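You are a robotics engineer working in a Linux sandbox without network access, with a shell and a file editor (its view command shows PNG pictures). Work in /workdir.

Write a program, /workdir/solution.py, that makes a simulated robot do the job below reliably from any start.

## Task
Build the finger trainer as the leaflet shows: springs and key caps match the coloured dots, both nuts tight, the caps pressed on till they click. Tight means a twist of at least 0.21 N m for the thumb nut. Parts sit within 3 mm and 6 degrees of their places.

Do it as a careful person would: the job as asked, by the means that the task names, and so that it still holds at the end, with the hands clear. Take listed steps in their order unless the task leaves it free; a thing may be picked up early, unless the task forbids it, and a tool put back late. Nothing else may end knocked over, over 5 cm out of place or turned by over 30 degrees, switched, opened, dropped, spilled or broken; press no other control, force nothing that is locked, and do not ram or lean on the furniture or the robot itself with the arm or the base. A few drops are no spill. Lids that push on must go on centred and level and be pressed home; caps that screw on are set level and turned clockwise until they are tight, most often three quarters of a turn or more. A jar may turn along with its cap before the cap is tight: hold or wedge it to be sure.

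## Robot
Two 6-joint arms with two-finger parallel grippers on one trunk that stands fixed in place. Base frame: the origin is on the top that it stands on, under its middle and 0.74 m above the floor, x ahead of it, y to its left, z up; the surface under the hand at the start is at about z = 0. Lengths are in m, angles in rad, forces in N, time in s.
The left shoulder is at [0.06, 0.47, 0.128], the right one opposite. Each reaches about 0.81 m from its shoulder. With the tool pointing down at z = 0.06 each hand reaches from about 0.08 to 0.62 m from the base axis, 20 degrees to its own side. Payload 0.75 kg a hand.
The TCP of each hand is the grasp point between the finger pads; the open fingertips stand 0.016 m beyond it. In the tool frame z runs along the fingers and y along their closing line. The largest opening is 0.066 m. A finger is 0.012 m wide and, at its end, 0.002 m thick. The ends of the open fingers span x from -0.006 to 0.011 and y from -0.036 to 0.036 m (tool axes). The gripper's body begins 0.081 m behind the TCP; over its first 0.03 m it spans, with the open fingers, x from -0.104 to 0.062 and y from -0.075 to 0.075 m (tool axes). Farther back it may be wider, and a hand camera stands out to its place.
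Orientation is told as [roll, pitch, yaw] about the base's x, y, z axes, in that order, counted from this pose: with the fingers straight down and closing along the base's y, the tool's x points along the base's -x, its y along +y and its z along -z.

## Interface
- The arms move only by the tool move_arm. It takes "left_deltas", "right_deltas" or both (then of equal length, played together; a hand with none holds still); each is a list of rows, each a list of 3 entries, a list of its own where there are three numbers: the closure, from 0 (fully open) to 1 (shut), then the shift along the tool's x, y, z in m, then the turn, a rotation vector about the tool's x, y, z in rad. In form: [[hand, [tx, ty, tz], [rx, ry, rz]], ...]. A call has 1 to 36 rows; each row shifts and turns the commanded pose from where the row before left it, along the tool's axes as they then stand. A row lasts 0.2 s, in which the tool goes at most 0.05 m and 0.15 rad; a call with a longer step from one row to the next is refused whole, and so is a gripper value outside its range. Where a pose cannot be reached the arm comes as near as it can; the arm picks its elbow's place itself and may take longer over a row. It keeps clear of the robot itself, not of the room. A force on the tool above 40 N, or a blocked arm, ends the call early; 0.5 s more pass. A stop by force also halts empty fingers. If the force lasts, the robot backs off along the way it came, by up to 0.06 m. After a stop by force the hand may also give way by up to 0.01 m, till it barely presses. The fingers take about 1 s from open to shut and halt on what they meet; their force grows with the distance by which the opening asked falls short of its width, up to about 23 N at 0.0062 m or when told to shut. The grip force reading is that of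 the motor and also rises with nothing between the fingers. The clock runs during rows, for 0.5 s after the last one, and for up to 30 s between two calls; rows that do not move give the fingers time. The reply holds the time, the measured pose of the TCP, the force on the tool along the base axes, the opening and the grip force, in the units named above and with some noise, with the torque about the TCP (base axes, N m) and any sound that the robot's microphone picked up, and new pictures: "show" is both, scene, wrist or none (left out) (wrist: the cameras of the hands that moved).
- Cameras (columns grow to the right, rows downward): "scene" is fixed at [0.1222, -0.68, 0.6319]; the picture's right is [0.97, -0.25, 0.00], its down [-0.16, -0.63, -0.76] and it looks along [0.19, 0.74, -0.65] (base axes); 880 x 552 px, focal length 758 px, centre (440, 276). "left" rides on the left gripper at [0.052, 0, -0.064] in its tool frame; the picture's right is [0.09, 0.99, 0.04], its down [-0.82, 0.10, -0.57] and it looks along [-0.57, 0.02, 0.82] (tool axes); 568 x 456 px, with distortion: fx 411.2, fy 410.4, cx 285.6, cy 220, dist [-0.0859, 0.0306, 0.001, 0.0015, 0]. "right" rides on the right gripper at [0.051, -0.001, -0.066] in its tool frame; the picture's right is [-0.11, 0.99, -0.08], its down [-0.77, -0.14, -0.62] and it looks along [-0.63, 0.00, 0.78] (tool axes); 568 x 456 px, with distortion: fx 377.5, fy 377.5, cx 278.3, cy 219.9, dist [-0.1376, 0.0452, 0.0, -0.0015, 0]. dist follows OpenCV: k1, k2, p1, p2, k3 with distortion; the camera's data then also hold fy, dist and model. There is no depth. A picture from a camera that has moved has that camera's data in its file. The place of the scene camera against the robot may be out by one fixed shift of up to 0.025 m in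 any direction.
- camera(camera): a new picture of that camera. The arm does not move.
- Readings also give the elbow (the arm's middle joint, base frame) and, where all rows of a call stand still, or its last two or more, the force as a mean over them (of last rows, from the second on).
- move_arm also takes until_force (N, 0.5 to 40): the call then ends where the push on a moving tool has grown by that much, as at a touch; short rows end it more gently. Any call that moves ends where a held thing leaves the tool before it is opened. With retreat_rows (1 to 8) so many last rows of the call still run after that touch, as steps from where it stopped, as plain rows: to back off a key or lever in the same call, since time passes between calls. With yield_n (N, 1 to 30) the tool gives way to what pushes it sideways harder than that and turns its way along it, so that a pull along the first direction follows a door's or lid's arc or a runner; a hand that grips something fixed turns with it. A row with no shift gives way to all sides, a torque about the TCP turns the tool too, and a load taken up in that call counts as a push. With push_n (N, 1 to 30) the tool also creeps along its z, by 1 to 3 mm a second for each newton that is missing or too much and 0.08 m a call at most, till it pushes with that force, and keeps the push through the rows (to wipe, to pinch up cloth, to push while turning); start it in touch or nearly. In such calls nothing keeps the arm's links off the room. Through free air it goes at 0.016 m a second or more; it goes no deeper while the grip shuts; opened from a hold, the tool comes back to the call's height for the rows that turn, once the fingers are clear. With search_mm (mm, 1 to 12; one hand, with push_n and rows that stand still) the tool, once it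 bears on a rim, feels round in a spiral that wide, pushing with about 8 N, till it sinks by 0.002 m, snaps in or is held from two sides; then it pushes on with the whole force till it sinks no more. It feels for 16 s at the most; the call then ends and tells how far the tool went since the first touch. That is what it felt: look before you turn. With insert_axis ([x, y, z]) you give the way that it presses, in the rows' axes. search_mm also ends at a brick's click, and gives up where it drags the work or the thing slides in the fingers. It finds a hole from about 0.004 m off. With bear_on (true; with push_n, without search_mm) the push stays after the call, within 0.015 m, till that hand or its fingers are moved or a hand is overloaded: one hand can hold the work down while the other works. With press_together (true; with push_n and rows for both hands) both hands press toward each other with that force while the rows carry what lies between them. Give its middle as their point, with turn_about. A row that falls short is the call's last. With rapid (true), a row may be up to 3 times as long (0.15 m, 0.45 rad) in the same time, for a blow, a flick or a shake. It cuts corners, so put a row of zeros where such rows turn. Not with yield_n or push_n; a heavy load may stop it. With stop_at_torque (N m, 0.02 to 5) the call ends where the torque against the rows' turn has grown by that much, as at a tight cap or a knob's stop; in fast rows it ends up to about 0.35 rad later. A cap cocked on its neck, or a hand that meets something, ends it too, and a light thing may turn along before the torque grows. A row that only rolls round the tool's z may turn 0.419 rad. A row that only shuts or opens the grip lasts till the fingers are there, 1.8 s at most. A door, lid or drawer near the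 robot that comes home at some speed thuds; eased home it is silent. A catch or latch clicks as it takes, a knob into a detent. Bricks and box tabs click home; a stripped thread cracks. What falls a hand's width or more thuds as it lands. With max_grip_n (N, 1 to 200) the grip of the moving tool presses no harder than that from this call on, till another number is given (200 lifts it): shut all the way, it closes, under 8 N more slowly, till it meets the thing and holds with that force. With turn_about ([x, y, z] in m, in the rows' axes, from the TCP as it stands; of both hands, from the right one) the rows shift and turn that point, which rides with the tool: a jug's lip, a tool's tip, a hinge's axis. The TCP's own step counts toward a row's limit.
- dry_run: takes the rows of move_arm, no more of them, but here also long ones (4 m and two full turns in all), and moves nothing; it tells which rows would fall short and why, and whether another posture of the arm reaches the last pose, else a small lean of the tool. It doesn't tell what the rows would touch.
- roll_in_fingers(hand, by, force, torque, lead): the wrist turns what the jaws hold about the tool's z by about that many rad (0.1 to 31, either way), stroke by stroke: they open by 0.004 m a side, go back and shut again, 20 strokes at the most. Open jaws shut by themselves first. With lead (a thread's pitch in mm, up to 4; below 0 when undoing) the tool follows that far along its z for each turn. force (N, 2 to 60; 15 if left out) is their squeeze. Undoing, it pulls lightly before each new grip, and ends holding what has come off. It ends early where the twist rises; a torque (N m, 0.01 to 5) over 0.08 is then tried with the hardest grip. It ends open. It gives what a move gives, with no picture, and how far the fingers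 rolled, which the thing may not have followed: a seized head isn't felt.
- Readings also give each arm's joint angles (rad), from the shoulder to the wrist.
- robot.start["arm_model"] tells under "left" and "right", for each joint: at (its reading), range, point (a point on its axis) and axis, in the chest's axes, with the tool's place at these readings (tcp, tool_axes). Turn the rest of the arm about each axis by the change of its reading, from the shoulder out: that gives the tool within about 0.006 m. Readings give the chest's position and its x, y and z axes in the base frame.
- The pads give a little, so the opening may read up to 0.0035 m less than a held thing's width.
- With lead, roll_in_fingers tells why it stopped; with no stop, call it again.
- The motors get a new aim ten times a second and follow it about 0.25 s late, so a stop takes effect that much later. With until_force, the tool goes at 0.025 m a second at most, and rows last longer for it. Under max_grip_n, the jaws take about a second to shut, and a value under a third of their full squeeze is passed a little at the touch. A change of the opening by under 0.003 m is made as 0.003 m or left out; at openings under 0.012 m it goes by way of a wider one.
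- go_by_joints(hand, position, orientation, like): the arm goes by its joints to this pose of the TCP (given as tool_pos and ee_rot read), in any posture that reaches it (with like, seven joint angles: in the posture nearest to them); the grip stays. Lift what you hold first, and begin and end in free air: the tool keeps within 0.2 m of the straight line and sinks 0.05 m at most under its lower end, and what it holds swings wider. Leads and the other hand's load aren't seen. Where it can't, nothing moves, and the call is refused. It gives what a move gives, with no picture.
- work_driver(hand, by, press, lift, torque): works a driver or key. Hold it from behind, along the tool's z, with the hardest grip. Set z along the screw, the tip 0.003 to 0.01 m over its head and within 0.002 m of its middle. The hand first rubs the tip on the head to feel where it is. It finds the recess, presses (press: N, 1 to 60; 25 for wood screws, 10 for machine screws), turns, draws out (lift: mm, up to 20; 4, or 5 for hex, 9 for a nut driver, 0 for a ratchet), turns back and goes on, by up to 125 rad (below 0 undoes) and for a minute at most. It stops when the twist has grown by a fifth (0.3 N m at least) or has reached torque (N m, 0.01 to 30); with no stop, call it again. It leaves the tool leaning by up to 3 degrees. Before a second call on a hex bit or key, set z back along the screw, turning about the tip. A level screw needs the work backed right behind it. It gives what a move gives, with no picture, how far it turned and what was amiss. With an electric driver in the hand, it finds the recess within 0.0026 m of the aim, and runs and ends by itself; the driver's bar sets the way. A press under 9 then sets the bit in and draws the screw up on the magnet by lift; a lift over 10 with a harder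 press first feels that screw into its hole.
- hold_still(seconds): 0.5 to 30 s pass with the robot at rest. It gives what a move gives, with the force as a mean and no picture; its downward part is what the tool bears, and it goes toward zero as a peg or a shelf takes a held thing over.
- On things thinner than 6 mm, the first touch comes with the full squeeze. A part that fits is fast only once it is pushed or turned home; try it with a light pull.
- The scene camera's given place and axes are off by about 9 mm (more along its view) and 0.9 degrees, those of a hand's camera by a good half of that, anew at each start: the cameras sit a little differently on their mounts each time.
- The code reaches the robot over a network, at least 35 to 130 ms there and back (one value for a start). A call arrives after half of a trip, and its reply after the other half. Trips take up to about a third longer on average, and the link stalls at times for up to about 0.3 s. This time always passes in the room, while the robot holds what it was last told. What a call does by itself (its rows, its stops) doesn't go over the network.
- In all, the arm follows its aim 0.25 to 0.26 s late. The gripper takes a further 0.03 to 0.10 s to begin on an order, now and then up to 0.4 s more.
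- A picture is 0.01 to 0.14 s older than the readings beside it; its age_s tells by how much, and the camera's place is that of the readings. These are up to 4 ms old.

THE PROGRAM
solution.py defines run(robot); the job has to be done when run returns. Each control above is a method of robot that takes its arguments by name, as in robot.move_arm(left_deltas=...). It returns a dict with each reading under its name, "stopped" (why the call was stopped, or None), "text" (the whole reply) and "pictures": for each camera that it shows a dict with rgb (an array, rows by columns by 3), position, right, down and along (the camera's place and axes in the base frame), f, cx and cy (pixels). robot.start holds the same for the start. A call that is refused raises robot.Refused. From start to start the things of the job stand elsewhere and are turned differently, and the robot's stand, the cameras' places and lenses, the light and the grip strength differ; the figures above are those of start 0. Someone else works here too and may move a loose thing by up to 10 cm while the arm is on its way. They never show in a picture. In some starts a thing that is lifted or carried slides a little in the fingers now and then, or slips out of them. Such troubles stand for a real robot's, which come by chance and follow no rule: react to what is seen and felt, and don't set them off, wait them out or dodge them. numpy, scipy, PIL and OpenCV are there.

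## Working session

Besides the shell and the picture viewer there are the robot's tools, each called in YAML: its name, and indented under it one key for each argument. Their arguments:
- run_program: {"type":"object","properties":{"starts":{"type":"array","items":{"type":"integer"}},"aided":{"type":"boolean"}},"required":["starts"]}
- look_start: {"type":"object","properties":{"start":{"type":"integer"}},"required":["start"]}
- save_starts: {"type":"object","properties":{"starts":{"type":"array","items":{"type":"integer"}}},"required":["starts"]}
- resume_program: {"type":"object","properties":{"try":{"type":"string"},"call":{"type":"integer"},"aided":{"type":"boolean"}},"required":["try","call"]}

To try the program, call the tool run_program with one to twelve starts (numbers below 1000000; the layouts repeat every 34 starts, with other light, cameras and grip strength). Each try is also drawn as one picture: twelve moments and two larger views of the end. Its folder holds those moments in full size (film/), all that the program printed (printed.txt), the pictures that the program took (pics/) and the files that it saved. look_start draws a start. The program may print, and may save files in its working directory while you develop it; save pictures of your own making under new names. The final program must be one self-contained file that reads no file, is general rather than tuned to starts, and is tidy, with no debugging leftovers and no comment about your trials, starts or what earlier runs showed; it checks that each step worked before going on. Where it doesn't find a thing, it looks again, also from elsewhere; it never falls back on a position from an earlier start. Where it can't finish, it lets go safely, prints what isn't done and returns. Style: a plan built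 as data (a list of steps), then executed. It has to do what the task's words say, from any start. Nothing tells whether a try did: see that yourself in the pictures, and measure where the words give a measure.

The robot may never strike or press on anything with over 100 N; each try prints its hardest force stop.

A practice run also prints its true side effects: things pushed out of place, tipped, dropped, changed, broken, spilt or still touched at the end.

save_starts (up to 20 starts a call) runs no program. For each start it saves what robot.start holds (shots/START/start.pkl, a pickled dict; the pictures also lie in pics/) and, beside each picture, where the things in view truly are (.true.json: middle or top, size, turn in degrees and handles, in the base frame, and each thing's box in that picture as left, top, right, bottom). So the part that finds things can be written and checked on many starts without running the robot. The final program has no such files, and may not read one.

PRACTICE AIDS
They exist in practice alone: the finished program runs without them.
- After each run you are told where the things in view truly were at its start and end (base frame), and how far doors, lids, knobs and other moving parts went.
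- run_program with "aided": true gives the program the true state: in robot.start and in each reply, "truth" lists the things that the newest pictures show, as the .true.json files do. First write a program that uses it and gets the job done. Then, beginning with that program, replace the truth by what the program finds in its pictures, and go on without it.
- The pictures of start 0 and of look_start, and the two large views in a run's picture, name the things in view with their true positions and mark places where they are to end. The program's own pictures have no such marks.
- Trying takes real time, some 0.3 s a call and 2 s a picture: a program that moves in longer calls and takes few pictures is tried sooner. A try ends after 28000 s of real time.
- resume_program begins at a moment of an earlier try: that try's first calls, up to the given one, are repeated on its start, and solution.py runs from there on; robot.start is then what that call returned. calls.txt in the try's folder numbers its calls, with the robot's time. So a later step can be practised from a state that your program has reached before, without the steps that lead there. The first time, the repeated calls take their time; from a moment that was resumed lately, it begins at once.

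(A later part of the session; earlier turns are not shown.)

run_program:
  starts: [64,65,66,67,42,35,36,38,43,47,53,93]

```text
start 64: the program ran to its end; ended at 1434 s after 962 calls; force stops 0; side effects: none; picture: runs/028_start64/film.png
truly, at the start (base frame, m): trainer base middle [0.256, -0.083, 0.046], turned -87.0 degrees; black spring middle [0.322, 0.105, 0.022], turned -103.0 degrees; plunger middle [0.434, 0.135, 0.028], turned -178.0 degrees; blue spring middle [0.406, -0.337, 0.022], turned -166.0 degrees; plunger middle [0.446, -0.022, 0.031], turned 4.0 degrees; green spring middle [0.246, 0.125, 0.022], turned 12.0 degrees; plunger middle [0.484, -0.095, 0.028], turned 25.0 degrees; red spring middle [0.276, 0.136, 0.022], turned -95.0 degrees; plunger middle [0.452, -0.125, 0.031], turned 157.0 degrees; yellow spring middle [0.282, 0.168, 0.022], turned -134.0 degrees; plunger middle [0.489, -0.195, 0.028], turned 157.0 degrees; guide plate middle [0.377, -0.072, 0.022], turned -83.0 degrees; spacer middle [0.315, 0.136, 0.024], turned -79.0 degrees; spacer middle [0.319, 0.175, 0.024], turned -140.0 degrees; black key cap middle [0.248, -0.268, 0.013], turned -10.0 degrees; blue key cap middle [0.448, -0.26, 0.013], turned -47.0 degrees
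truly, at the end (base frame, m): trainer base middle [0.253, -0.083, 0.046], turned -88.0 degrees; guide plate middle [0.275, -0.082, 0.064], turned -88.0 degrees; spacer middle [0.278, -0.195, 0.043], turned -101.0 degrees; black key cap middle [0.263, -0.016, 0.09], turned 11.0 degrees; blue key cap middle [0.279, -0.048, 0.09], turned 25.0 degrees; green key cap middle [0.286, -0.082, 0.09], turned -143.0 degrees; red key cap middle [0.283, -0.115, 0.09], turned -43.0 degrees; yellow key cap middle [0.273, -0.149, 0.09], turned -111.0 degrees; thumb nut middle [0.272, 0.029, 0.075], turned 179.0 degrees; thumb nut middle [0.279, -0.195, 0.075], turned 68.0 degrees; muscle stimulator middle [0.326, -0.445, 0.051], turned 3.0 degrees; green plug middle [0.233, -0.538, 0.012], turned -81.0 degrees; yellow plug middle [0.262, -0.561, 0.012], turned 35.0 degrees; black plug middle [0.28, -0.591, 0.012], turned -15.0 degrees; green lead middle [0.447, -0.533, 0.01]; blue shorts middle [0.5, 0.369, 0.028], its own corners (two of the hem, then the upper outer ends) [[0.552, 0.364, -0.003], [0.539, 0.482, -0.003], [0.43, 0.49, 0.0], [0.412, 0.339, -0.001]], the middle of its top edge [0.478, 0.447, -0.003], 19% lying open
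mount blue spring: the spring is not where it was
The finger trainer is built.

start 65: the program ran to its end; ended at 1340 s after 919 calls; force stops 0; side effects: none; picture: runs/028_start65/film.png
truly, at the start (base frame, m): trainer base middle [0.282, 0.013, 0.046], turned -83.0 degrees; black spring middle [0.36, 0.25, 0.023], turned -11.0 degrees; plunger middle [0.418, 0.146, 0.03], turned 170.0 degrees; blue spring middle [0.338, 0.162, 0.023], turned 31.0 degrees; plunger middle [0.448, 0.059, 0.033], turned 54.0 degrees; green spring middle [0.305, 0.215, 0.023], turned 17.0 degrees; plunger middle [0.482, -0.019, 0.03], turned 146.0 degrees; red spring middle [0.313, 0.246, 0.023], turned -28.0 degrees; plunger middle [0.515, -0.059, 0.015], turned -11.0 degrees; yellow spring middle [0.359, -0.219, 0.023], turned -49.0 degrees; plunger middle [0.454, -0.086, 0.033], turned 52.0 degrees; guide plate middle [0.382, 0.012, 0.023], turned -87.0 degrees; spacer middle [0.268, 0.204, 0.026], turned -48.0 degrees; spacer middle [0.342, 0.242, 0.026], turned 25.0 degrees; blue key cap middle [0.298, -0.16, 0.016], turned 120.0 degrees; green key cap middle [0.433, 0.186, 0.016], turned 173.0 degrees
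truly, at the end (base frame, m): trainer base middle [0.279, 0.012, 0.046], turned -84.0 degrees; black spring middle [0.283, 0.075, 0.041], turned -125.0 degrees; plunger middle [0.283, 0.076, 0.067], turned 156.0 degrees; blue spring middle [0.3, 0.046, 0.041], turned -52.0 degrees; plunger middle [0.3, 0.046, 0.067], turned 40.0 degrees; green spring middle [0.31, 0.015, 0.041], turned 72.0 degrees; plunger middle [0.309, 0.015, 0.067], turned -159.0 degrees; red spring middle [0.308, -0.015, 0.041], turned -111.0 degrees; plunger middle [0.303, -0.047, 0.067], turned -4.0 degrees; yellow spring middle [0.302, -0.047, 0.041], turned -32.0 degrees; plunger middle [0.308, -0.015, 0.067], turned 97.0 degrees; guide plate middle [0.3, 0.014, 0.063], turned -84.0 degrees; spacer middle [0.289, 0.118, 0.043], turned -92.0 degrees; spacer middle [0.311, -0.09, 0.043], turned -97.0 degrees; black key cap middle [0.283, 0.076, 0.087], turned 15.0 degrees; blue key cap middle [0.3, 0.046, 0.087], turned 145.0 degrees
The finger trainer is built.

start 66: the program ran to its end; ended at 1400 s after 935 calls; force stops 0; side effects: none; picture: runs/028_start66/film.png
truly, at the start (base frame, m): trainer base middle [0.255, 0.048, 0.046], turned -92.0 degrees; black spring middle [0.269, 0.319, 0.012], turned 16.0 degrees; plunger middle [0.434, 0.25, 0.029], turned 5.0 degrees; blue spring middle [0.347, -0.144, 0.022], turned -160.0 degrees; plunger middle [0.428, 0.1, 0.032], turned -65.0 degrees; green spring middle [0.279, 0.193, 0.022], turned 148.0 degrees; plunger middle [0.473, -0.074, 0.029], turned 20.0 degrees; red spring middle [0.207, 0.311, 0.012], turned 79.0 degrees; plunger middle [0.436, 0.001, 0.032], turned -86.0 degrees; yellow spring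 middle [0.292, 0.233, 0.022], turned -58.0 degrees; plunger middle [0.439, -0.048, 0.032], turned -86.0 degrees; guide plate middle [0.365, 0.041, 0.022], turned -95.0 degrees; spacer middle [0.314, 0.263, 0.025], turned 44.0 degrees; spacer middle [0.239, 0.251, 0.025], turned -130.0 degrees; black key cap middle [0.242, -0.112, 0.014], turned -137.0 degrees; blue key cap middle [0.389, -0.233, 0.004], turned 78.0 degrees
truly, at the end (base frame, m): trainer base middle [0.253, 0.048, 0.046], turned -92.0 degrees; black spring middle [0.265, 0.112, 0.04], turned -45.0 degrees; plunger middle [0.268, -0.015, 0.067], turned -57.0 degrees; plunger middle [0.266, 0.112, 0.067], turned -105.0 degrees; green spring middle [0.284, 0.048, 0.04], turned 156.0 degrees; plunger middle [0.279, 0.017, 0.067], turned 68.0 degrees; plunger middle [0.279, 0.08, 0.067], turned -106.0 degrees; yellow spring middle [0.268, -0.015, 0.04], turned -29.0 degrees; plunger middle [0.285, 0.048, 0.067], turned 11.0 degrees; guide plate middle [0.275, 0.047, 0.063], turned -92.0 degrees; spacer middle [0.272, -0.059, 0.043], turned -106.0 degrees; spacer middle [0.278, 0.154, 0.043], turned -180.0 degrees; black key cap middle [0.266, 0.112, 0.088], turned -109.0 degrees; blue key cap middle [0.279, 0.08, 0.088], turned -93.0 degrees; green key cap middle [0.285, 0.048, 0.088], turned 105.0 degrees; red key cap middle [0.279, 0.017, 0.088], turned 50.0 degrees
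The finger trainer is built.

start 67: the program ran to its end; ended at 1344 s after 878 calls; force stops 0; side effects: none; picture: runs/028_start67/film.png
truly, at the start (base frame, m): trainer base middle [0.266, -0.044, 0.037], turned 86.0 degrees; black spring middle [0.379, 0.131, 0.014], turned -42.0 degrees; plunger middle [0.482, 0.226, 0.021], turned 61.0 degrees; blue spring middle [0.311, -0.259, 0.014], turned -130.0 degrees; plunger middle [0.462, 0.019, 0.024], turned -32.0 degrees; green spring middle [0.255, 0.133, 0.014], turned 15.0 degrees; plunger middle [0.5, -0.131, 0.021], turned 100.0 degrees; red spring middle [0.362, 0.203, 0.014], turned 12.0 degrees; plunger middle [0.469, -0.078, 0.024], turned 77.0 degrees; yellow spring middle [0.301, 0.24, 0.005], turned -118.0 degrees; plunger middle [0.499, -0.006, 0.021], turned -36.0 degrees; guide plate middle [0.404, -0.035, 0.014], turned 80.0 degrees; spacer middle [0.341, 0.128, 0.017], turned 12.0 degrees; spacer middle [0.313, 0.179, 0.017], turned -13.0 degrees; black key cap middle [0.437, -0.236, 0.007], turned -43.0 degrees; blue key cap middle [0.257, -0.269, 0.007], turned -174.0 degrees
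truly, at the end (base frame, m): trainer base middle [0.265, -0.046, 0.037], turned 86.0 degrees; plunger middle [0.252, 0.019, 0.059], turned -133.0 degrees; plunger middle [0.24, -0.012, 0.059], turned 117.0 degrees; plunger middle [0.233, -0.043, 0.059], turned -68.0 degrees; guide plate middle [0.244, -0.043, 0.054], turned 86.0 degrees; black key cap middle [0.25, -0.105, 0.079], turned -8.0 degrees; blue key cap middle [0.237, -0.074, 0.079], turned -129.0 degrees; green key cap middle [0.233, -0.043, 0.079], turned -101.0 degrees; red key cap middle [0.24, -0.012, 0.079], turned 144.0 degrees; yellow key cap middle [0.252, 0.019, 0.079], turned 100.0 degrees; thumb nut middle [0.251, 0.061, 0.064], turned -58.0 degrees; thumb nut middle [0.235, -0.148, 0.064], turned -38.0 degrees; muscle stimulator middle [0.355, -0.402, 0.047], turned 4.0 degrees; green plug middle [0.303, -0.497, 0.007], turned 23.0 degrees; yellow plug middle [0.265, -0.528, 0.007], turned 94.0 degrees; black plug middle [0.267, -0.558, 0.007], turned 95.0 degrees
The finger trainer is built.

start 42: the program ran to its end; ended at 2490 s after 1809 calls; force stops 0; side effects: none; picture: runs/028_start42/film.png
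truly, at the start (base frame, m): trainer base middle [0.292, -0.075, 0.039], turned -96.0 degrees; black spring middle [0.356, 0.184, 0.016], turned -116.0 degrees; plunger middle [0.421, 0.199, 0.022], turned 118.0 degrees; blue spring middle [0.226, 0.192, 0.016], turned -86.0 degrees; plunger middle [0.458, 0.012, 0.025], turned 14.0 degrees; green spring middle [0.361, 0.12, 0.016], turned -158.0 degrees; plunger middle [0.463, -0.036, 0.025], turned -19.0 degrees; red spring middle [0.293, 0.148, 0.016], turned 176.0 degrees; plunger middle [0.531, -0.083, 0.005], turned 125.0 degrees; yellow spring middle [0.323, 0.18, 0.016], turned -55.0 degrees; plunger middle [0.506, -0.156, 0.022], turned -103.0 degrees; guide plate middle [0.394, -0.041, 0.016], turned -88.0 degrees; spacer middle [0.286, 0.226, 0.009], turned -71.0 degrees; spacer middle [0.346, -0.328, 0.009], turned 77.0 degrees; black key cap middle [0.519, -0.305, -0.001], turned 149.0 degrees; blue key cap middle [0.358, -0.191, 0.008], turned 44.0 degrees
truly, at the end (base frame, m): trainer base middle [0.226, -0.121, 0.037], turned -125.0 degrees; plunger middle [0.228, -0.162, 0.059], turned 30.0 degrees; plunger middle [0.268, -0.077, 0.061], turned -62.0 degrees; plunger middle [0.262, -0.11, 0.06], turned 5.0 degrees; plunger middle [0.202, -0.181, 0.057], turned 110.0 degrees; plunger middle [0.249, -0.139, 0.06], turned -89.0 degrees; guide plate middle [0.242, -0.134, 0.055], turned -126.0 degrees; spacer middle [0.182, -0.218, 0.032], turned -166.0 degrees; black key cap middle [0.519, -0.305, -0.001], turned 148.0 degrees; blue key cap middle [0.358, -0.193, 0.008], turned 44.0 degrees; green key cap middle [0.391, -0.243, 0.008], turned -102.0 degrees; red key cap middle [0.468, -0.185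, 0.008], turned -132.0 degrees; yellow key cap middle [0.448, 0.167, 0.008], turned 67.0 degrees; thumb nut middle [0.302, -0.048, 0.068], turned 135.0 degrees; thumb nut middle [0.181, -0.219, 0.064], turned -75.0 degrees; muscle stimulator middle [0.365, -0.412, 0.049], turned 6.0 degrees
tighten yellow nut: the nut does not run down
tighten yellow nut: the nut does not run down
tighten yellow nut: the nut does not run down
tighten yellow nut: the nut is not where it was
tighten yellow nut: the nut is not where it was
tighten yellow nut: the nut is not where it was
Not done: tighten yellow nut, audit, mount black cap, click black cap, mount blue cap, click blue cap, mount green cap, click green cap, mount red cap, click red cap, mount yellow cap, click yellow cap, audit

start 35: the program ran to its end; ended at 1118 s after 448 calls; force stops 0; side effects: none; picture: runs/028_start35/film.png
truly, at the start (base frame, m): trainer base middle [0.269, -0.091, 0.037], turned -83.0 degrees; black spring middle [0.326, -0.296, 0.014], turned 78.0 degrees; plunger middle [0.442, 0.028, 0.023], turned -86.0 degrees; blue spring middle [0.218, 0.093, 0.014], turned 124.0 degrees; plunger middle [0.445, -0.02, 0.023], turned -14.0 degrees; green spring middle [0.277, 0.078, 0.014], turned 66.0 degrees; plunger middle [0.448, -0.068, 0.023], turned 25.0 degrees; red spring middle [0.335, 0.212, -0.001], turned 5.0 degrees; plunger middle [0.451, -0.115, 0.023], turned 10.0 degrees; yellow spring middle [0.31, 0.116, 0.014], turned 4.0 degrees; plunger middle [0.481, -0.148, 0.02], turned -88.0 degrees; guide plate middle [0.387, -0.074, 0.014], turned 102.0 degrees; spacer middle [0.309, 0.175, 0.017], turned 140.0 degrees; spacer middle [0.29, 0.15, 0.017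], turned 68.0 degrees; black key cap middle [0.471, -0.34, -0.003], turned 95.0 degrees; blue key cap middle [0.376, -0.346, -0.003], turned 48.0 degrees
truly, at the end (base frame, m): trainer base middle [0.269, -0.091, 0.037], turned -83.0 degrees; black spring middle [0.273, -0.03, 0.031], turned -130.0 degrees; plunger middle [0.442, 0.028, 0.023], turned -86.0 degrees; blue spring middle [0.29, -0.057, 0.031], turned 169.0 degrees; plunger middle [0.445, -0.02, 0.023], turned -14.0 degrees; green spring middle [0.3, -0.088, 0.031], turned 96.0 degrees; plunger middle [0.448, -0.067, 0.023], turned 25.0 degrees; red spring middle [0.22, 0.059, 0.009], turned 90.0 degrees; plunger middle [0.451, -0.115, 0.023], turned 10.0 degrees; yellow spring middle [0.31, 0.116, 0.014], turned 4.0 degrees; plunger middle [0.481, -0.148, 0.02], turned -88.0 degrees; guide plate middle [0.387, -0.074, 0.014], turned 101.0 degrees; spacer middle [0.309, 0.175, 0.017], turned 140.0 degrees; spacer middle [0.29, 0.15, 0.017], turned 68.0 degrees; black key cap middle [0.471, -0.34, -0.003], turned 95.0 degrees; blue key cap middle [0.376, -0.346, -0.003], turned 48.0 degrees
mount red spring: the arm did not follow
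mount red spring: the spring did not come between the fingers
mount red spring: the arm did not follow
mount red spring: the arm did not follow
mount red spring: the arm did not follow
mount red spring: the arm did not follow
Not done: mount red spring, mount yellow spring, mount plunger, mount plunger, mount plunger, mount plunger, mount plunger, mount spacer, mount spacer, audit, mount plate, audit, mount yellow nut, tighten yellow nut, audit, mount yellow nut, tighten yellow nut, audit, mount black cap, click black cap, mount blue cap, click blue cap, mount green cap, click green cap, mount red cap, click red cap, mount yellow cap, click yellow cap, audit

start 36: the program ran to its end; ended at 1405 s after 958 calls; force stops 0; side effects: none; picture: runs/028_start36/film.png
truly, at the start (base frame, m): trainer base middle [0.274, -0.023, 0.046], turned -99.0 degrees; black spring middle [0.346, 0.124, 0.022], turned 95.0 degrees; plunger middle [0.464, 0.138, 0.028], turned -75.0 degrees; blue spring middle [0.388, 0.122, 0.022], turned 38.0 degrees; plunger middle [0.514, 0.005, 0.028], turned 100.0 degrees; green spring middle [0.423, 0.195, 0.022], turned 177.0 degrees; plunger middle [0.511, -0.079, 0.028], turned -28.0 degrees; red spring middle [0.322, 0.197, 0.022], turned -4.0 degrees; plunger middle [0.477, -0.096, 0.031], turned -167.0 degrees; yellow spring middle [0.284, 0.143, 0.022], turned 82.0 degrees; plunger middle [0.473, -0.148, 0.031], turned 59.0 degrees; guide plate middle [0.411, -0.041, 0.022], turned 70.0 degrees; spacer middle [0.315, 0.228, 0.024], turned 147.0 degrees; spacer middle [0.339, -0.265, 0.024], turned 119.0 degrees; black key cap middle [0.265, -0.212, 0.013], turned -130.0 degrees; blue key cap middle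 [0.439, 0.108, 0.013], turned -41.0 degrees
truly, at the end (base frame, m): trainer base middle [0.272, -0.022, 0.046], turned -99.0 degrees; black spring middle [0.294, 0.042, 0.04], turned -14.0 degrees; plunger middle [0.294, 0.042, 0.069], turned -113.0 degrees; plunger middle [0.281, -0.09, 0.069], turned 71.0 degrees; plunger middle [0.296, -0.059, 0.069], turned 14.0 degrees; plunger middle [0.304, 0.006, 0.069], turned -117.0 degrees; plunger middle [0.305, -0.027, 0.069], turned 110.0 degrees; guide plate middle [0.295, -0.025, 0.064], turned -99.0 degrees; black key cap middle [0.294, 0.042, 0.09], turned -109.0 degrees; blue key cap middle [0.303, 0.006, 0.09], turned -70.0 degrees; green key cap middle [0.305, -0.027, 0.09], turned -125.0 degrees; red key cap middle [0.296, -0.059, 0.09], turned 74.0 degrees; yellow key cap middle [0.281, -0.09, 0.09], turned 159.0 degrees; thumb nut middle [0.312, 0.084, 0.075], turned -7.0 degrees; thumb nut middle [0.277, -0.136, 0.075], turned -104.0 degrees; muscle stimulator middle [0.312, -0.397, 0.052], turned -5.0 degrees
mount blue cap: the cap is not where it was
The finger trainer is built.

start 38: the program ran to its end; ended at 1445 s after 962 calls; force stops 0; side effects: none; picture: runs/028_start38/film.png
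truly, at the start (base frame, m): trainer base middle [0.278, 0.011, 0.048], turned -89.0 degrees; black spring middle [0.372, -0.234, 0.025], turned 46.0 degrees; plunger middle [0.48, 0.236, 0.031], turned -7.0 degrees; blue spring middle [0.288, 0.261, 0.025], turned -125.0 degrees; plunger middle [0.466, 0.066, 0.034], turned 136.0 degrees; green spring middle [0.352, 0.28, 0.025], turned 92.0 degrees; plunger middle [0.502, -0.006, 0.031], turned 74.0 degrees; red spring middle [0.357, 0.212, 0.025], turned -84.0 degrees; plunger middle [0.502, -0.044, 0.031], turned -135.0 degrees; yellow spring middle [0.249, 0.253, 0.025], turned -14.0 degrees; plunger middle [0.532, -0.104, 0.015], turned -134.0 degrees; guide plate middle [0.401, 0.012, 0.025], turned 105.0 degrees; spacer middle [0.332, 0.161, 0.027], turned -50.0 degrees; spacer middle [0.265, 0.153, 0.027], turned 145.0 degrees; black key cap middle [0.442, -0.222, 0.016], turned 71.0 degrees; blue key cap middle [0.252, -0.212, 0.016], turned -71.0 degrees
truly, at the end (base frame, m): trainer base middle [0.274, 0.011, 0.048], turned -89.0 degrees; black spring middle [0.284, 0.076, 0.043], turned -176.0 degrees; plunger middle [0.295, -0.053, 0.071], turned -166.0 degrees; plunger middle [0.285, 0.075, 0.071], turned 85.0 degrees; green spring middle [0.307, 0.013, 0.043], turned -76.0 degrees; plunger middle [0.301, 0.045, 0.071], turned -174.0 degrees; plunger middle [0.307, 0.013, 0.071], turned -95.0 degrees; plunger middle [0.303, -0.02, 0.071], turned -150.0 degrees; guide plate middle [0.297, 0.011, 0.066], turned -88.0 degrees; black key cap middle [0.285, 0.075, 0.092], turned -158.0 degrees; blue key cap middle [0.301, 0.045, 0.092], turned 179.0 degrees; green key cap middle [0.307, 0.013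, 0.092], turned -94.0 degrees; red key cap middle [0.303, -0.02, 0.092], turned -59.0 degrees; yellow key cap middle [0.295, -0.053, 0.092], turned -93.0 degrees; thumb nut middle [0.294, 0.122, 0.077], turned -40.0 degrees; thumb nut middle [0.3, -0.098, 0.077], turned -55.0 degrees
The finger trainer is built.

start 43: the program ran to its end; ended at 1451 s after 925 calls; force stops 0; side effects: none; picture: runs/028_start43/film.png
truly, at the start (base frame, m): trainer base middle [0.269, -0.049, 0.04], turned -91.0 degrees; black spring middle [0.3, 0.164, 0.016], turned 122.0 degrees; plunger middle [0.493, 0.154, 0.023], turned 146.0 degrees; blue spring middle [0.36, 0.188, 0.016], turned -115.0 degrees; plunger middle [0.506, -0.013, 0.011], turned -49.0 degrees; green spring middle [0.366, 0.108, 0.016], turned -49.0 degrees; plunger middle [0.455, -0.053, 0.026], turned 139.0 degrees; red spring middle [0.266, 0.217, 0.016], turned -179.0 degrees; plunger middle [0.486, -0.129, 0.023], turned -159.0 degrees; yellow spring middle [0.348, 0.229, 0.006], turned -153.0 degrees; plunger middle [0.471, -0.195, 0.023], turned 35.0 degrees; guide plate middle [0.381, -0.055, 0.016], turned 99.0 degrees; spacer middle [0.314, 0.191, 0.019], turned 103.0 degrees; spacer middle [0.313, -0.225, 0.019], turned 139.0 degrees; black key cap middle [0.239, -0.305, 0.008], turned -27.0 degrees; blue key cap middle [0.242, -0.236, 0.008], turned -54.0 degrees
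truly, at the end (base frame, m): trainer base middle [0.267, -0.049, 0.04], turned -91.0 degrees; plunger middle [0.294, -0.082, 0.062], turned 23.0 degrees; plunger middle [0.283, -0.113, 0.062], turned -123.0 degrees; plunger middle [0.294, -0.017, 0.062], turned -101.0 degrees; plunger middle [0.299, -0.05, 0.062], turned 74.0 degrees; guide plate middle [0.288, -0.049, 0.057], turned -91.0 degrees; spacer middle [0.285, -0.157, 0.037], turned -161.0 degrees; black key cap middle [0.279, 0.015, 0.082], turned 160.0 degrees; blue key cap middle [0.294, -0.017, 0.082], turned 3.0 degrees; green key cap middle [0.299, -0.05, 0.082], turned 119.0 degrees; red key cap middle [0.294, -0.082, 0.082], turned 53.0 degrees; yellow key cap middle [0.283, -0.113, 0.082], turned 12.0 degrees; thumb nut middle [0.286, -0.157, 0.068], turned -123.0 degrees; thumb nut middle [0.291, 0.058, 0.068], turned -38.0 degrees; muscle stimulator middle [0.311, -0.415, 0.047], turned -1.0 degrees; green plug middle [0.228, -0.531, 0.008], turned -53.0 degrees
The finger trainer is built.

start 47: the program ran to its end; ended at 1323 s after 870 calls; force stops 0; side effects: none; picture: runs/028_start47/film.png
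truly, at the start (base frame, m): trainer base middle [0.245, 0.036, 0.041], turned 80.0 degrees; black spring middle [0.295, 0.252, 0.017], turned 9.0 degrees; plunger middle [0.417, 0.232, 0.024], turned 59.0 degrees; blue spring middle [0.349, 0.242, 0.017], turned -16.0 degrees; plunger middle [0.458, 0.105, 0.027], turned 96.0 degrees; green spring middle [0.36, 0.288, 0.017], turned -130.0 degrees; plunger middle [0.497, -0.009, 0.024], turned 5.0 degrees; red spring middle [0.248, 0.299, 0.017], turned -36.0 degrees; plunger middle [0.493, 0.029, 0.024], turned 30.0 degrees; yellow spring middle [0.369, -0.182, 0.017], turned 93.0 degrees; plunger middle [0.484, -0.086, 0.024], turned 166.0 degrees; guide plate middle [0.395, 0.051, 0.017], turned -93.0 degrees; spacer middle [0.217, 0.277, 0.02], turned -77.0 degrees; spacer middle [0.29, 0.298, 0.02], turned -168.0 degrees; black key cap middle [0.317, -0.221, 0.009], turned 154.0 degrees; blue key cap middle [0.234, -0.147, 0.009], turned 155.0 degrees
truly, at the end (base frame, m): trainer base middle [0.244, 0.036, 0.041], turned 79.0 degrees; black spring middle [0.221, -0.027, 0.036], turned -38.0 degrees; plunger middle [0.211, 0.043, 0.064], turned -3.0 degrees; plunger middle [0.212, 0.009, 0.064], turned 54.0 degrees; plunger middle [0.222, 0.075, 0.064], turned -1.0 degrees; plunger middle [0.221, -0.026, 0.064], turned 173.0 degrees; guide plate middle [0.221, 0.041, 0.059], turned 79.0 degrees; black key cap middle [0.221, -0.026, 0.085], turned -46.0 degrees; blue key cap middle [0.212, 0.009, 0.085], turned 124.0 degrees; green key cap middle [0.211, 0.043, 0.085], turned -163.0 degrees; red key cap middle [0.222, 0.075, 0.085], turned -125.0 degrees; yellow key cap middle [0.238, 0.105, 0.085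], turned -155.0 degrees; thumb nut middle [0.242, 0.149, 0.07], turned 34.0 degrees; thumb nut middle [0.201, -0.069, 0.07], turned -151.0 degrees; yellow plug middle [0.264, -0.45, 0.008], turned 101.0 degrees; green plug middle [0.302, -0.407, 0.008], turned -117.0 degrees
The finger trainer is built.

start 53: the program ran to its end; ended at 1548 s after 1008 calls; force stops 0; side effects: none; picture: runs/028_start53/film.png
truly, at the start (base frame, m): trainer base middle [0.252, 0.027, 0.044], turned -86.0 degrees; black spring middle [0.29, 0.23, 0.021], turned 1.0 degrees; plunger middle [0.446, 0.226, 0.027], turned 15.0 degrees; blue spring middle [0.329, 0.19, 0.021], turned 39.0 degrees; plunger middle [0.435, 0.089, 0.03], turned -162.0 degrees; green spring middle [0.305, 0.284, 0.021], turned -175.0 degrees; plunger middle [0.438, 0.039, 0.03], turned -86.0 degrees; red spring middle [0.206, 0.289, 0.021], turned 173.0 degrees; plunger middle [0.475, -0.013, 0.027], turned 147.0 degrees; yellow spring middle [0.315, -0.21, 0.021], turned -150.0 degrees; plunger middle [0.475, -0.077, 0.027], turned 135.0 degrees; guide plate middle [0.365, 0.033, 0.021], turned 89.0 degrees; spacer middle [0.291, 0.322, 0.004], turned -176.0 degrees; spacer middle [0.239, 0.19, 0.023], turned 25.0 degrees; black key cap middle [0.287, -0.18, 0.012], turned -164.0 degrees; blue key cap middle [0.363, -0.163, 0.012], turned 113.0 degrees
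truly, at the end (base frame, m): trainer base middle [0.251, 0.027, 0.044], turned -87.0 degrees; plunger middle [0.272, -0.037, 0.066], turned -51.0 degrees; plunger middle [0.258, 0.092, 0.066], turned -179.0 degrees; green spring middle [0.282, 0.029, 0.039], turned 18.0 degrees; plunger middle [0.274, 0.06, 0.066], turned -103.0 degrees; red spring middle [0.28, -0.003, 0.039], turned -13.0 degrees; plunger middle [0.282, 0.03, 0.066], turned -149.0 degrees; plunger middle [0.28, -0.003, 0.066], turned -162.0 degrees; guide plate middle [0.273, 0.028, 0.062], turned -87.0 degrees; black key cap middle [0.258, 0.092, 0.087], turned 49.0 degrees; blue key cap middle [0.274, 0.06, 0.087], turned 157.0 degrees; green key cap middle [0.282, 0.03, 0.087], turned 133.0 degrees; red key cap middle [0.28, -0.003, 0.087], turned 30.0 degrees; yellow key cap middle [0.272, -0.037, 0.087], turned -47.0 degrees; thumb nut middle [0.267, 0.136, 0.072], turned -148.0 degrees; thumb nut middle [0.279, -0.08, 0.072], turned 129.0 degrees
mount blue spring: the spring did not come between the fingers
The finger trainer is built.

start 93: the program ran to its end; ended at 1808 s after 1066 calls; force stops 0; side effects: none; picture: runs/028_start93/film.png
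truly, at the start (base frame, m): trainer base middle [0.29, 0.025, 0.044], turned -91.0 degrees; black spring middle [0.343, 0.185, 0.021], turned -141.0 degrees; plunger middle [0.471, 0.16, 0.027], turned 168.0 degrees; blue spring middle [0.271, 0.303, 0.005], turned -3.0 degrees; plunger middle [0.491, 0.074, 0.027], turned -85.0 degrees; green spring middle [0.308, 0.259, 0.021], turned 13.0 degrees; plunger middle [0.466, 0.016, 0.03], turned 51.0 degrees; red spring middle [0.312, 0.221, 0.021], turned 22.0 degrees; plunger middle [0.501, -0.013, 0.027], turned -108.0 degrees; yellow spring middle [0.376, 0.224, 0.021], turned 12.0 degrees; plunger middle [0.463, -0.13, 0.027], turned 18.0 degrees; guide plate middle [0.4, 0.012, 0.021], turned 90.0 degrees; spacer middle [0.387, 0.268, 0.023], turned 128.0 degrees; spacer middle [0.371, -0.267, 0.013], turned 179.0 degrees; black key cap middle [0.275, -0.217, 0.013], turned 118.0 degrees; blue key cap middle [0.303, -0.142, 0.013], turned -135.0 degrees
truly, at the end (base frame, m): trainer base middle [0.286, 0.024, 0.044], turned -91.0 degrees; plunger middle [0.312, 0.055, 0.066], turned -125.0 degrees; green spring middle [0.317, 0.023, 0.039], turned -158.0 degrees; plunger middle [0.298, 0.087, 0.066], turned 19.0 degrees; plunger middle [0.317, 0.023, 0.066], turned -50.0 degrees; plunger middle [0.313, -0.009, 0.066], turned 35.0 degrees; guide plate middle [0.308, 0.023, 0.061], turned -91.0 degrees; black key cap middle [0.298, 0.087, 0.086], turned -118.0 degrees; blue key cap middle [0.312, 0.055, 0.086], turned -127.0 degrees; green key cap middle [0.317, 0.023, 0.086], turned 57.0 degrees; red key cap middle [0.313, -0.009, 0.086], turned 148.0 degrees; yellow key cap middle [0.302, -0.041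, 0.086], turned 89.0 degrees; thumb nut middle [0.31, 0.13, 0.072], turned -116.0 degrees; thumb nut middle [0.306, -0.084, 0.072], turned -72.0 degrees; muscle stimulator middle [0.345, -0.354, 0.051], turned 2.0 degrees; green plug middle [0.236, -0.452, 0.013], turned -67.0 degrees
mount black cap: the cap is not where it was
mount yellow cap: the cap is not where it was
The finger trainer is built.
```

```bash
cd /workdir; ls; ls runs | grep 028; cat dev/lg; wc -l src/*.py; cat runs/028_start42/printed.txt | tail -150
```

```text
__pycache__
build.sh
dev
pics
runs
shots
solution.py
src
src_021
src_024
start0
view
028_start35
028_start36
028_start38
028_start42
028_start43
028_start47
028_start53
028_start64
028_start65
028_start66
028_start67
028_start93
#!/bin/bash
# lg RUN FROM TO [-s]: log lines between calls (without sink lines unless -s)
awk -F'[][ ]' -v a=$2 -v b=$3 '$2>=a && $2<=b' /workdir/runs/$1/log.txt | { [ "$4" = -s ] && cat || grep -v ' sink '; } | sed 's/  */ /g; s/\[ /[/g; s/\. / /g; s/\.\]/]/g'
  167 src/a_geometry.py
  218 src/b_view.py
  245 src/c_arm.py
  122 src/d_base.py
  101 src/e_shapes.py
  332 src/f_world.py
  160 src/g_grasps.py
  428 src/h_skills.py
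   69 src/y_plan.py
    9 src/z_main.py
 1851 total
tighten yellow nut: the nut does not run down
tighten yellow nut: the nut does not run down
tighten yellow nut: the nut does not run down
tighten yellow nut: the nut is not where it was
tighten yellow nut: the nut is not where it was
tighten yellow nut: the nut is not where it was
Not done: tighten yellow nut, audit, mount black cap, click black cap, mount blue cap, click blue cap, mount green cap, click green cap, mount red cap, click red cap, mount yellow cap, click yellow cap, audit
```

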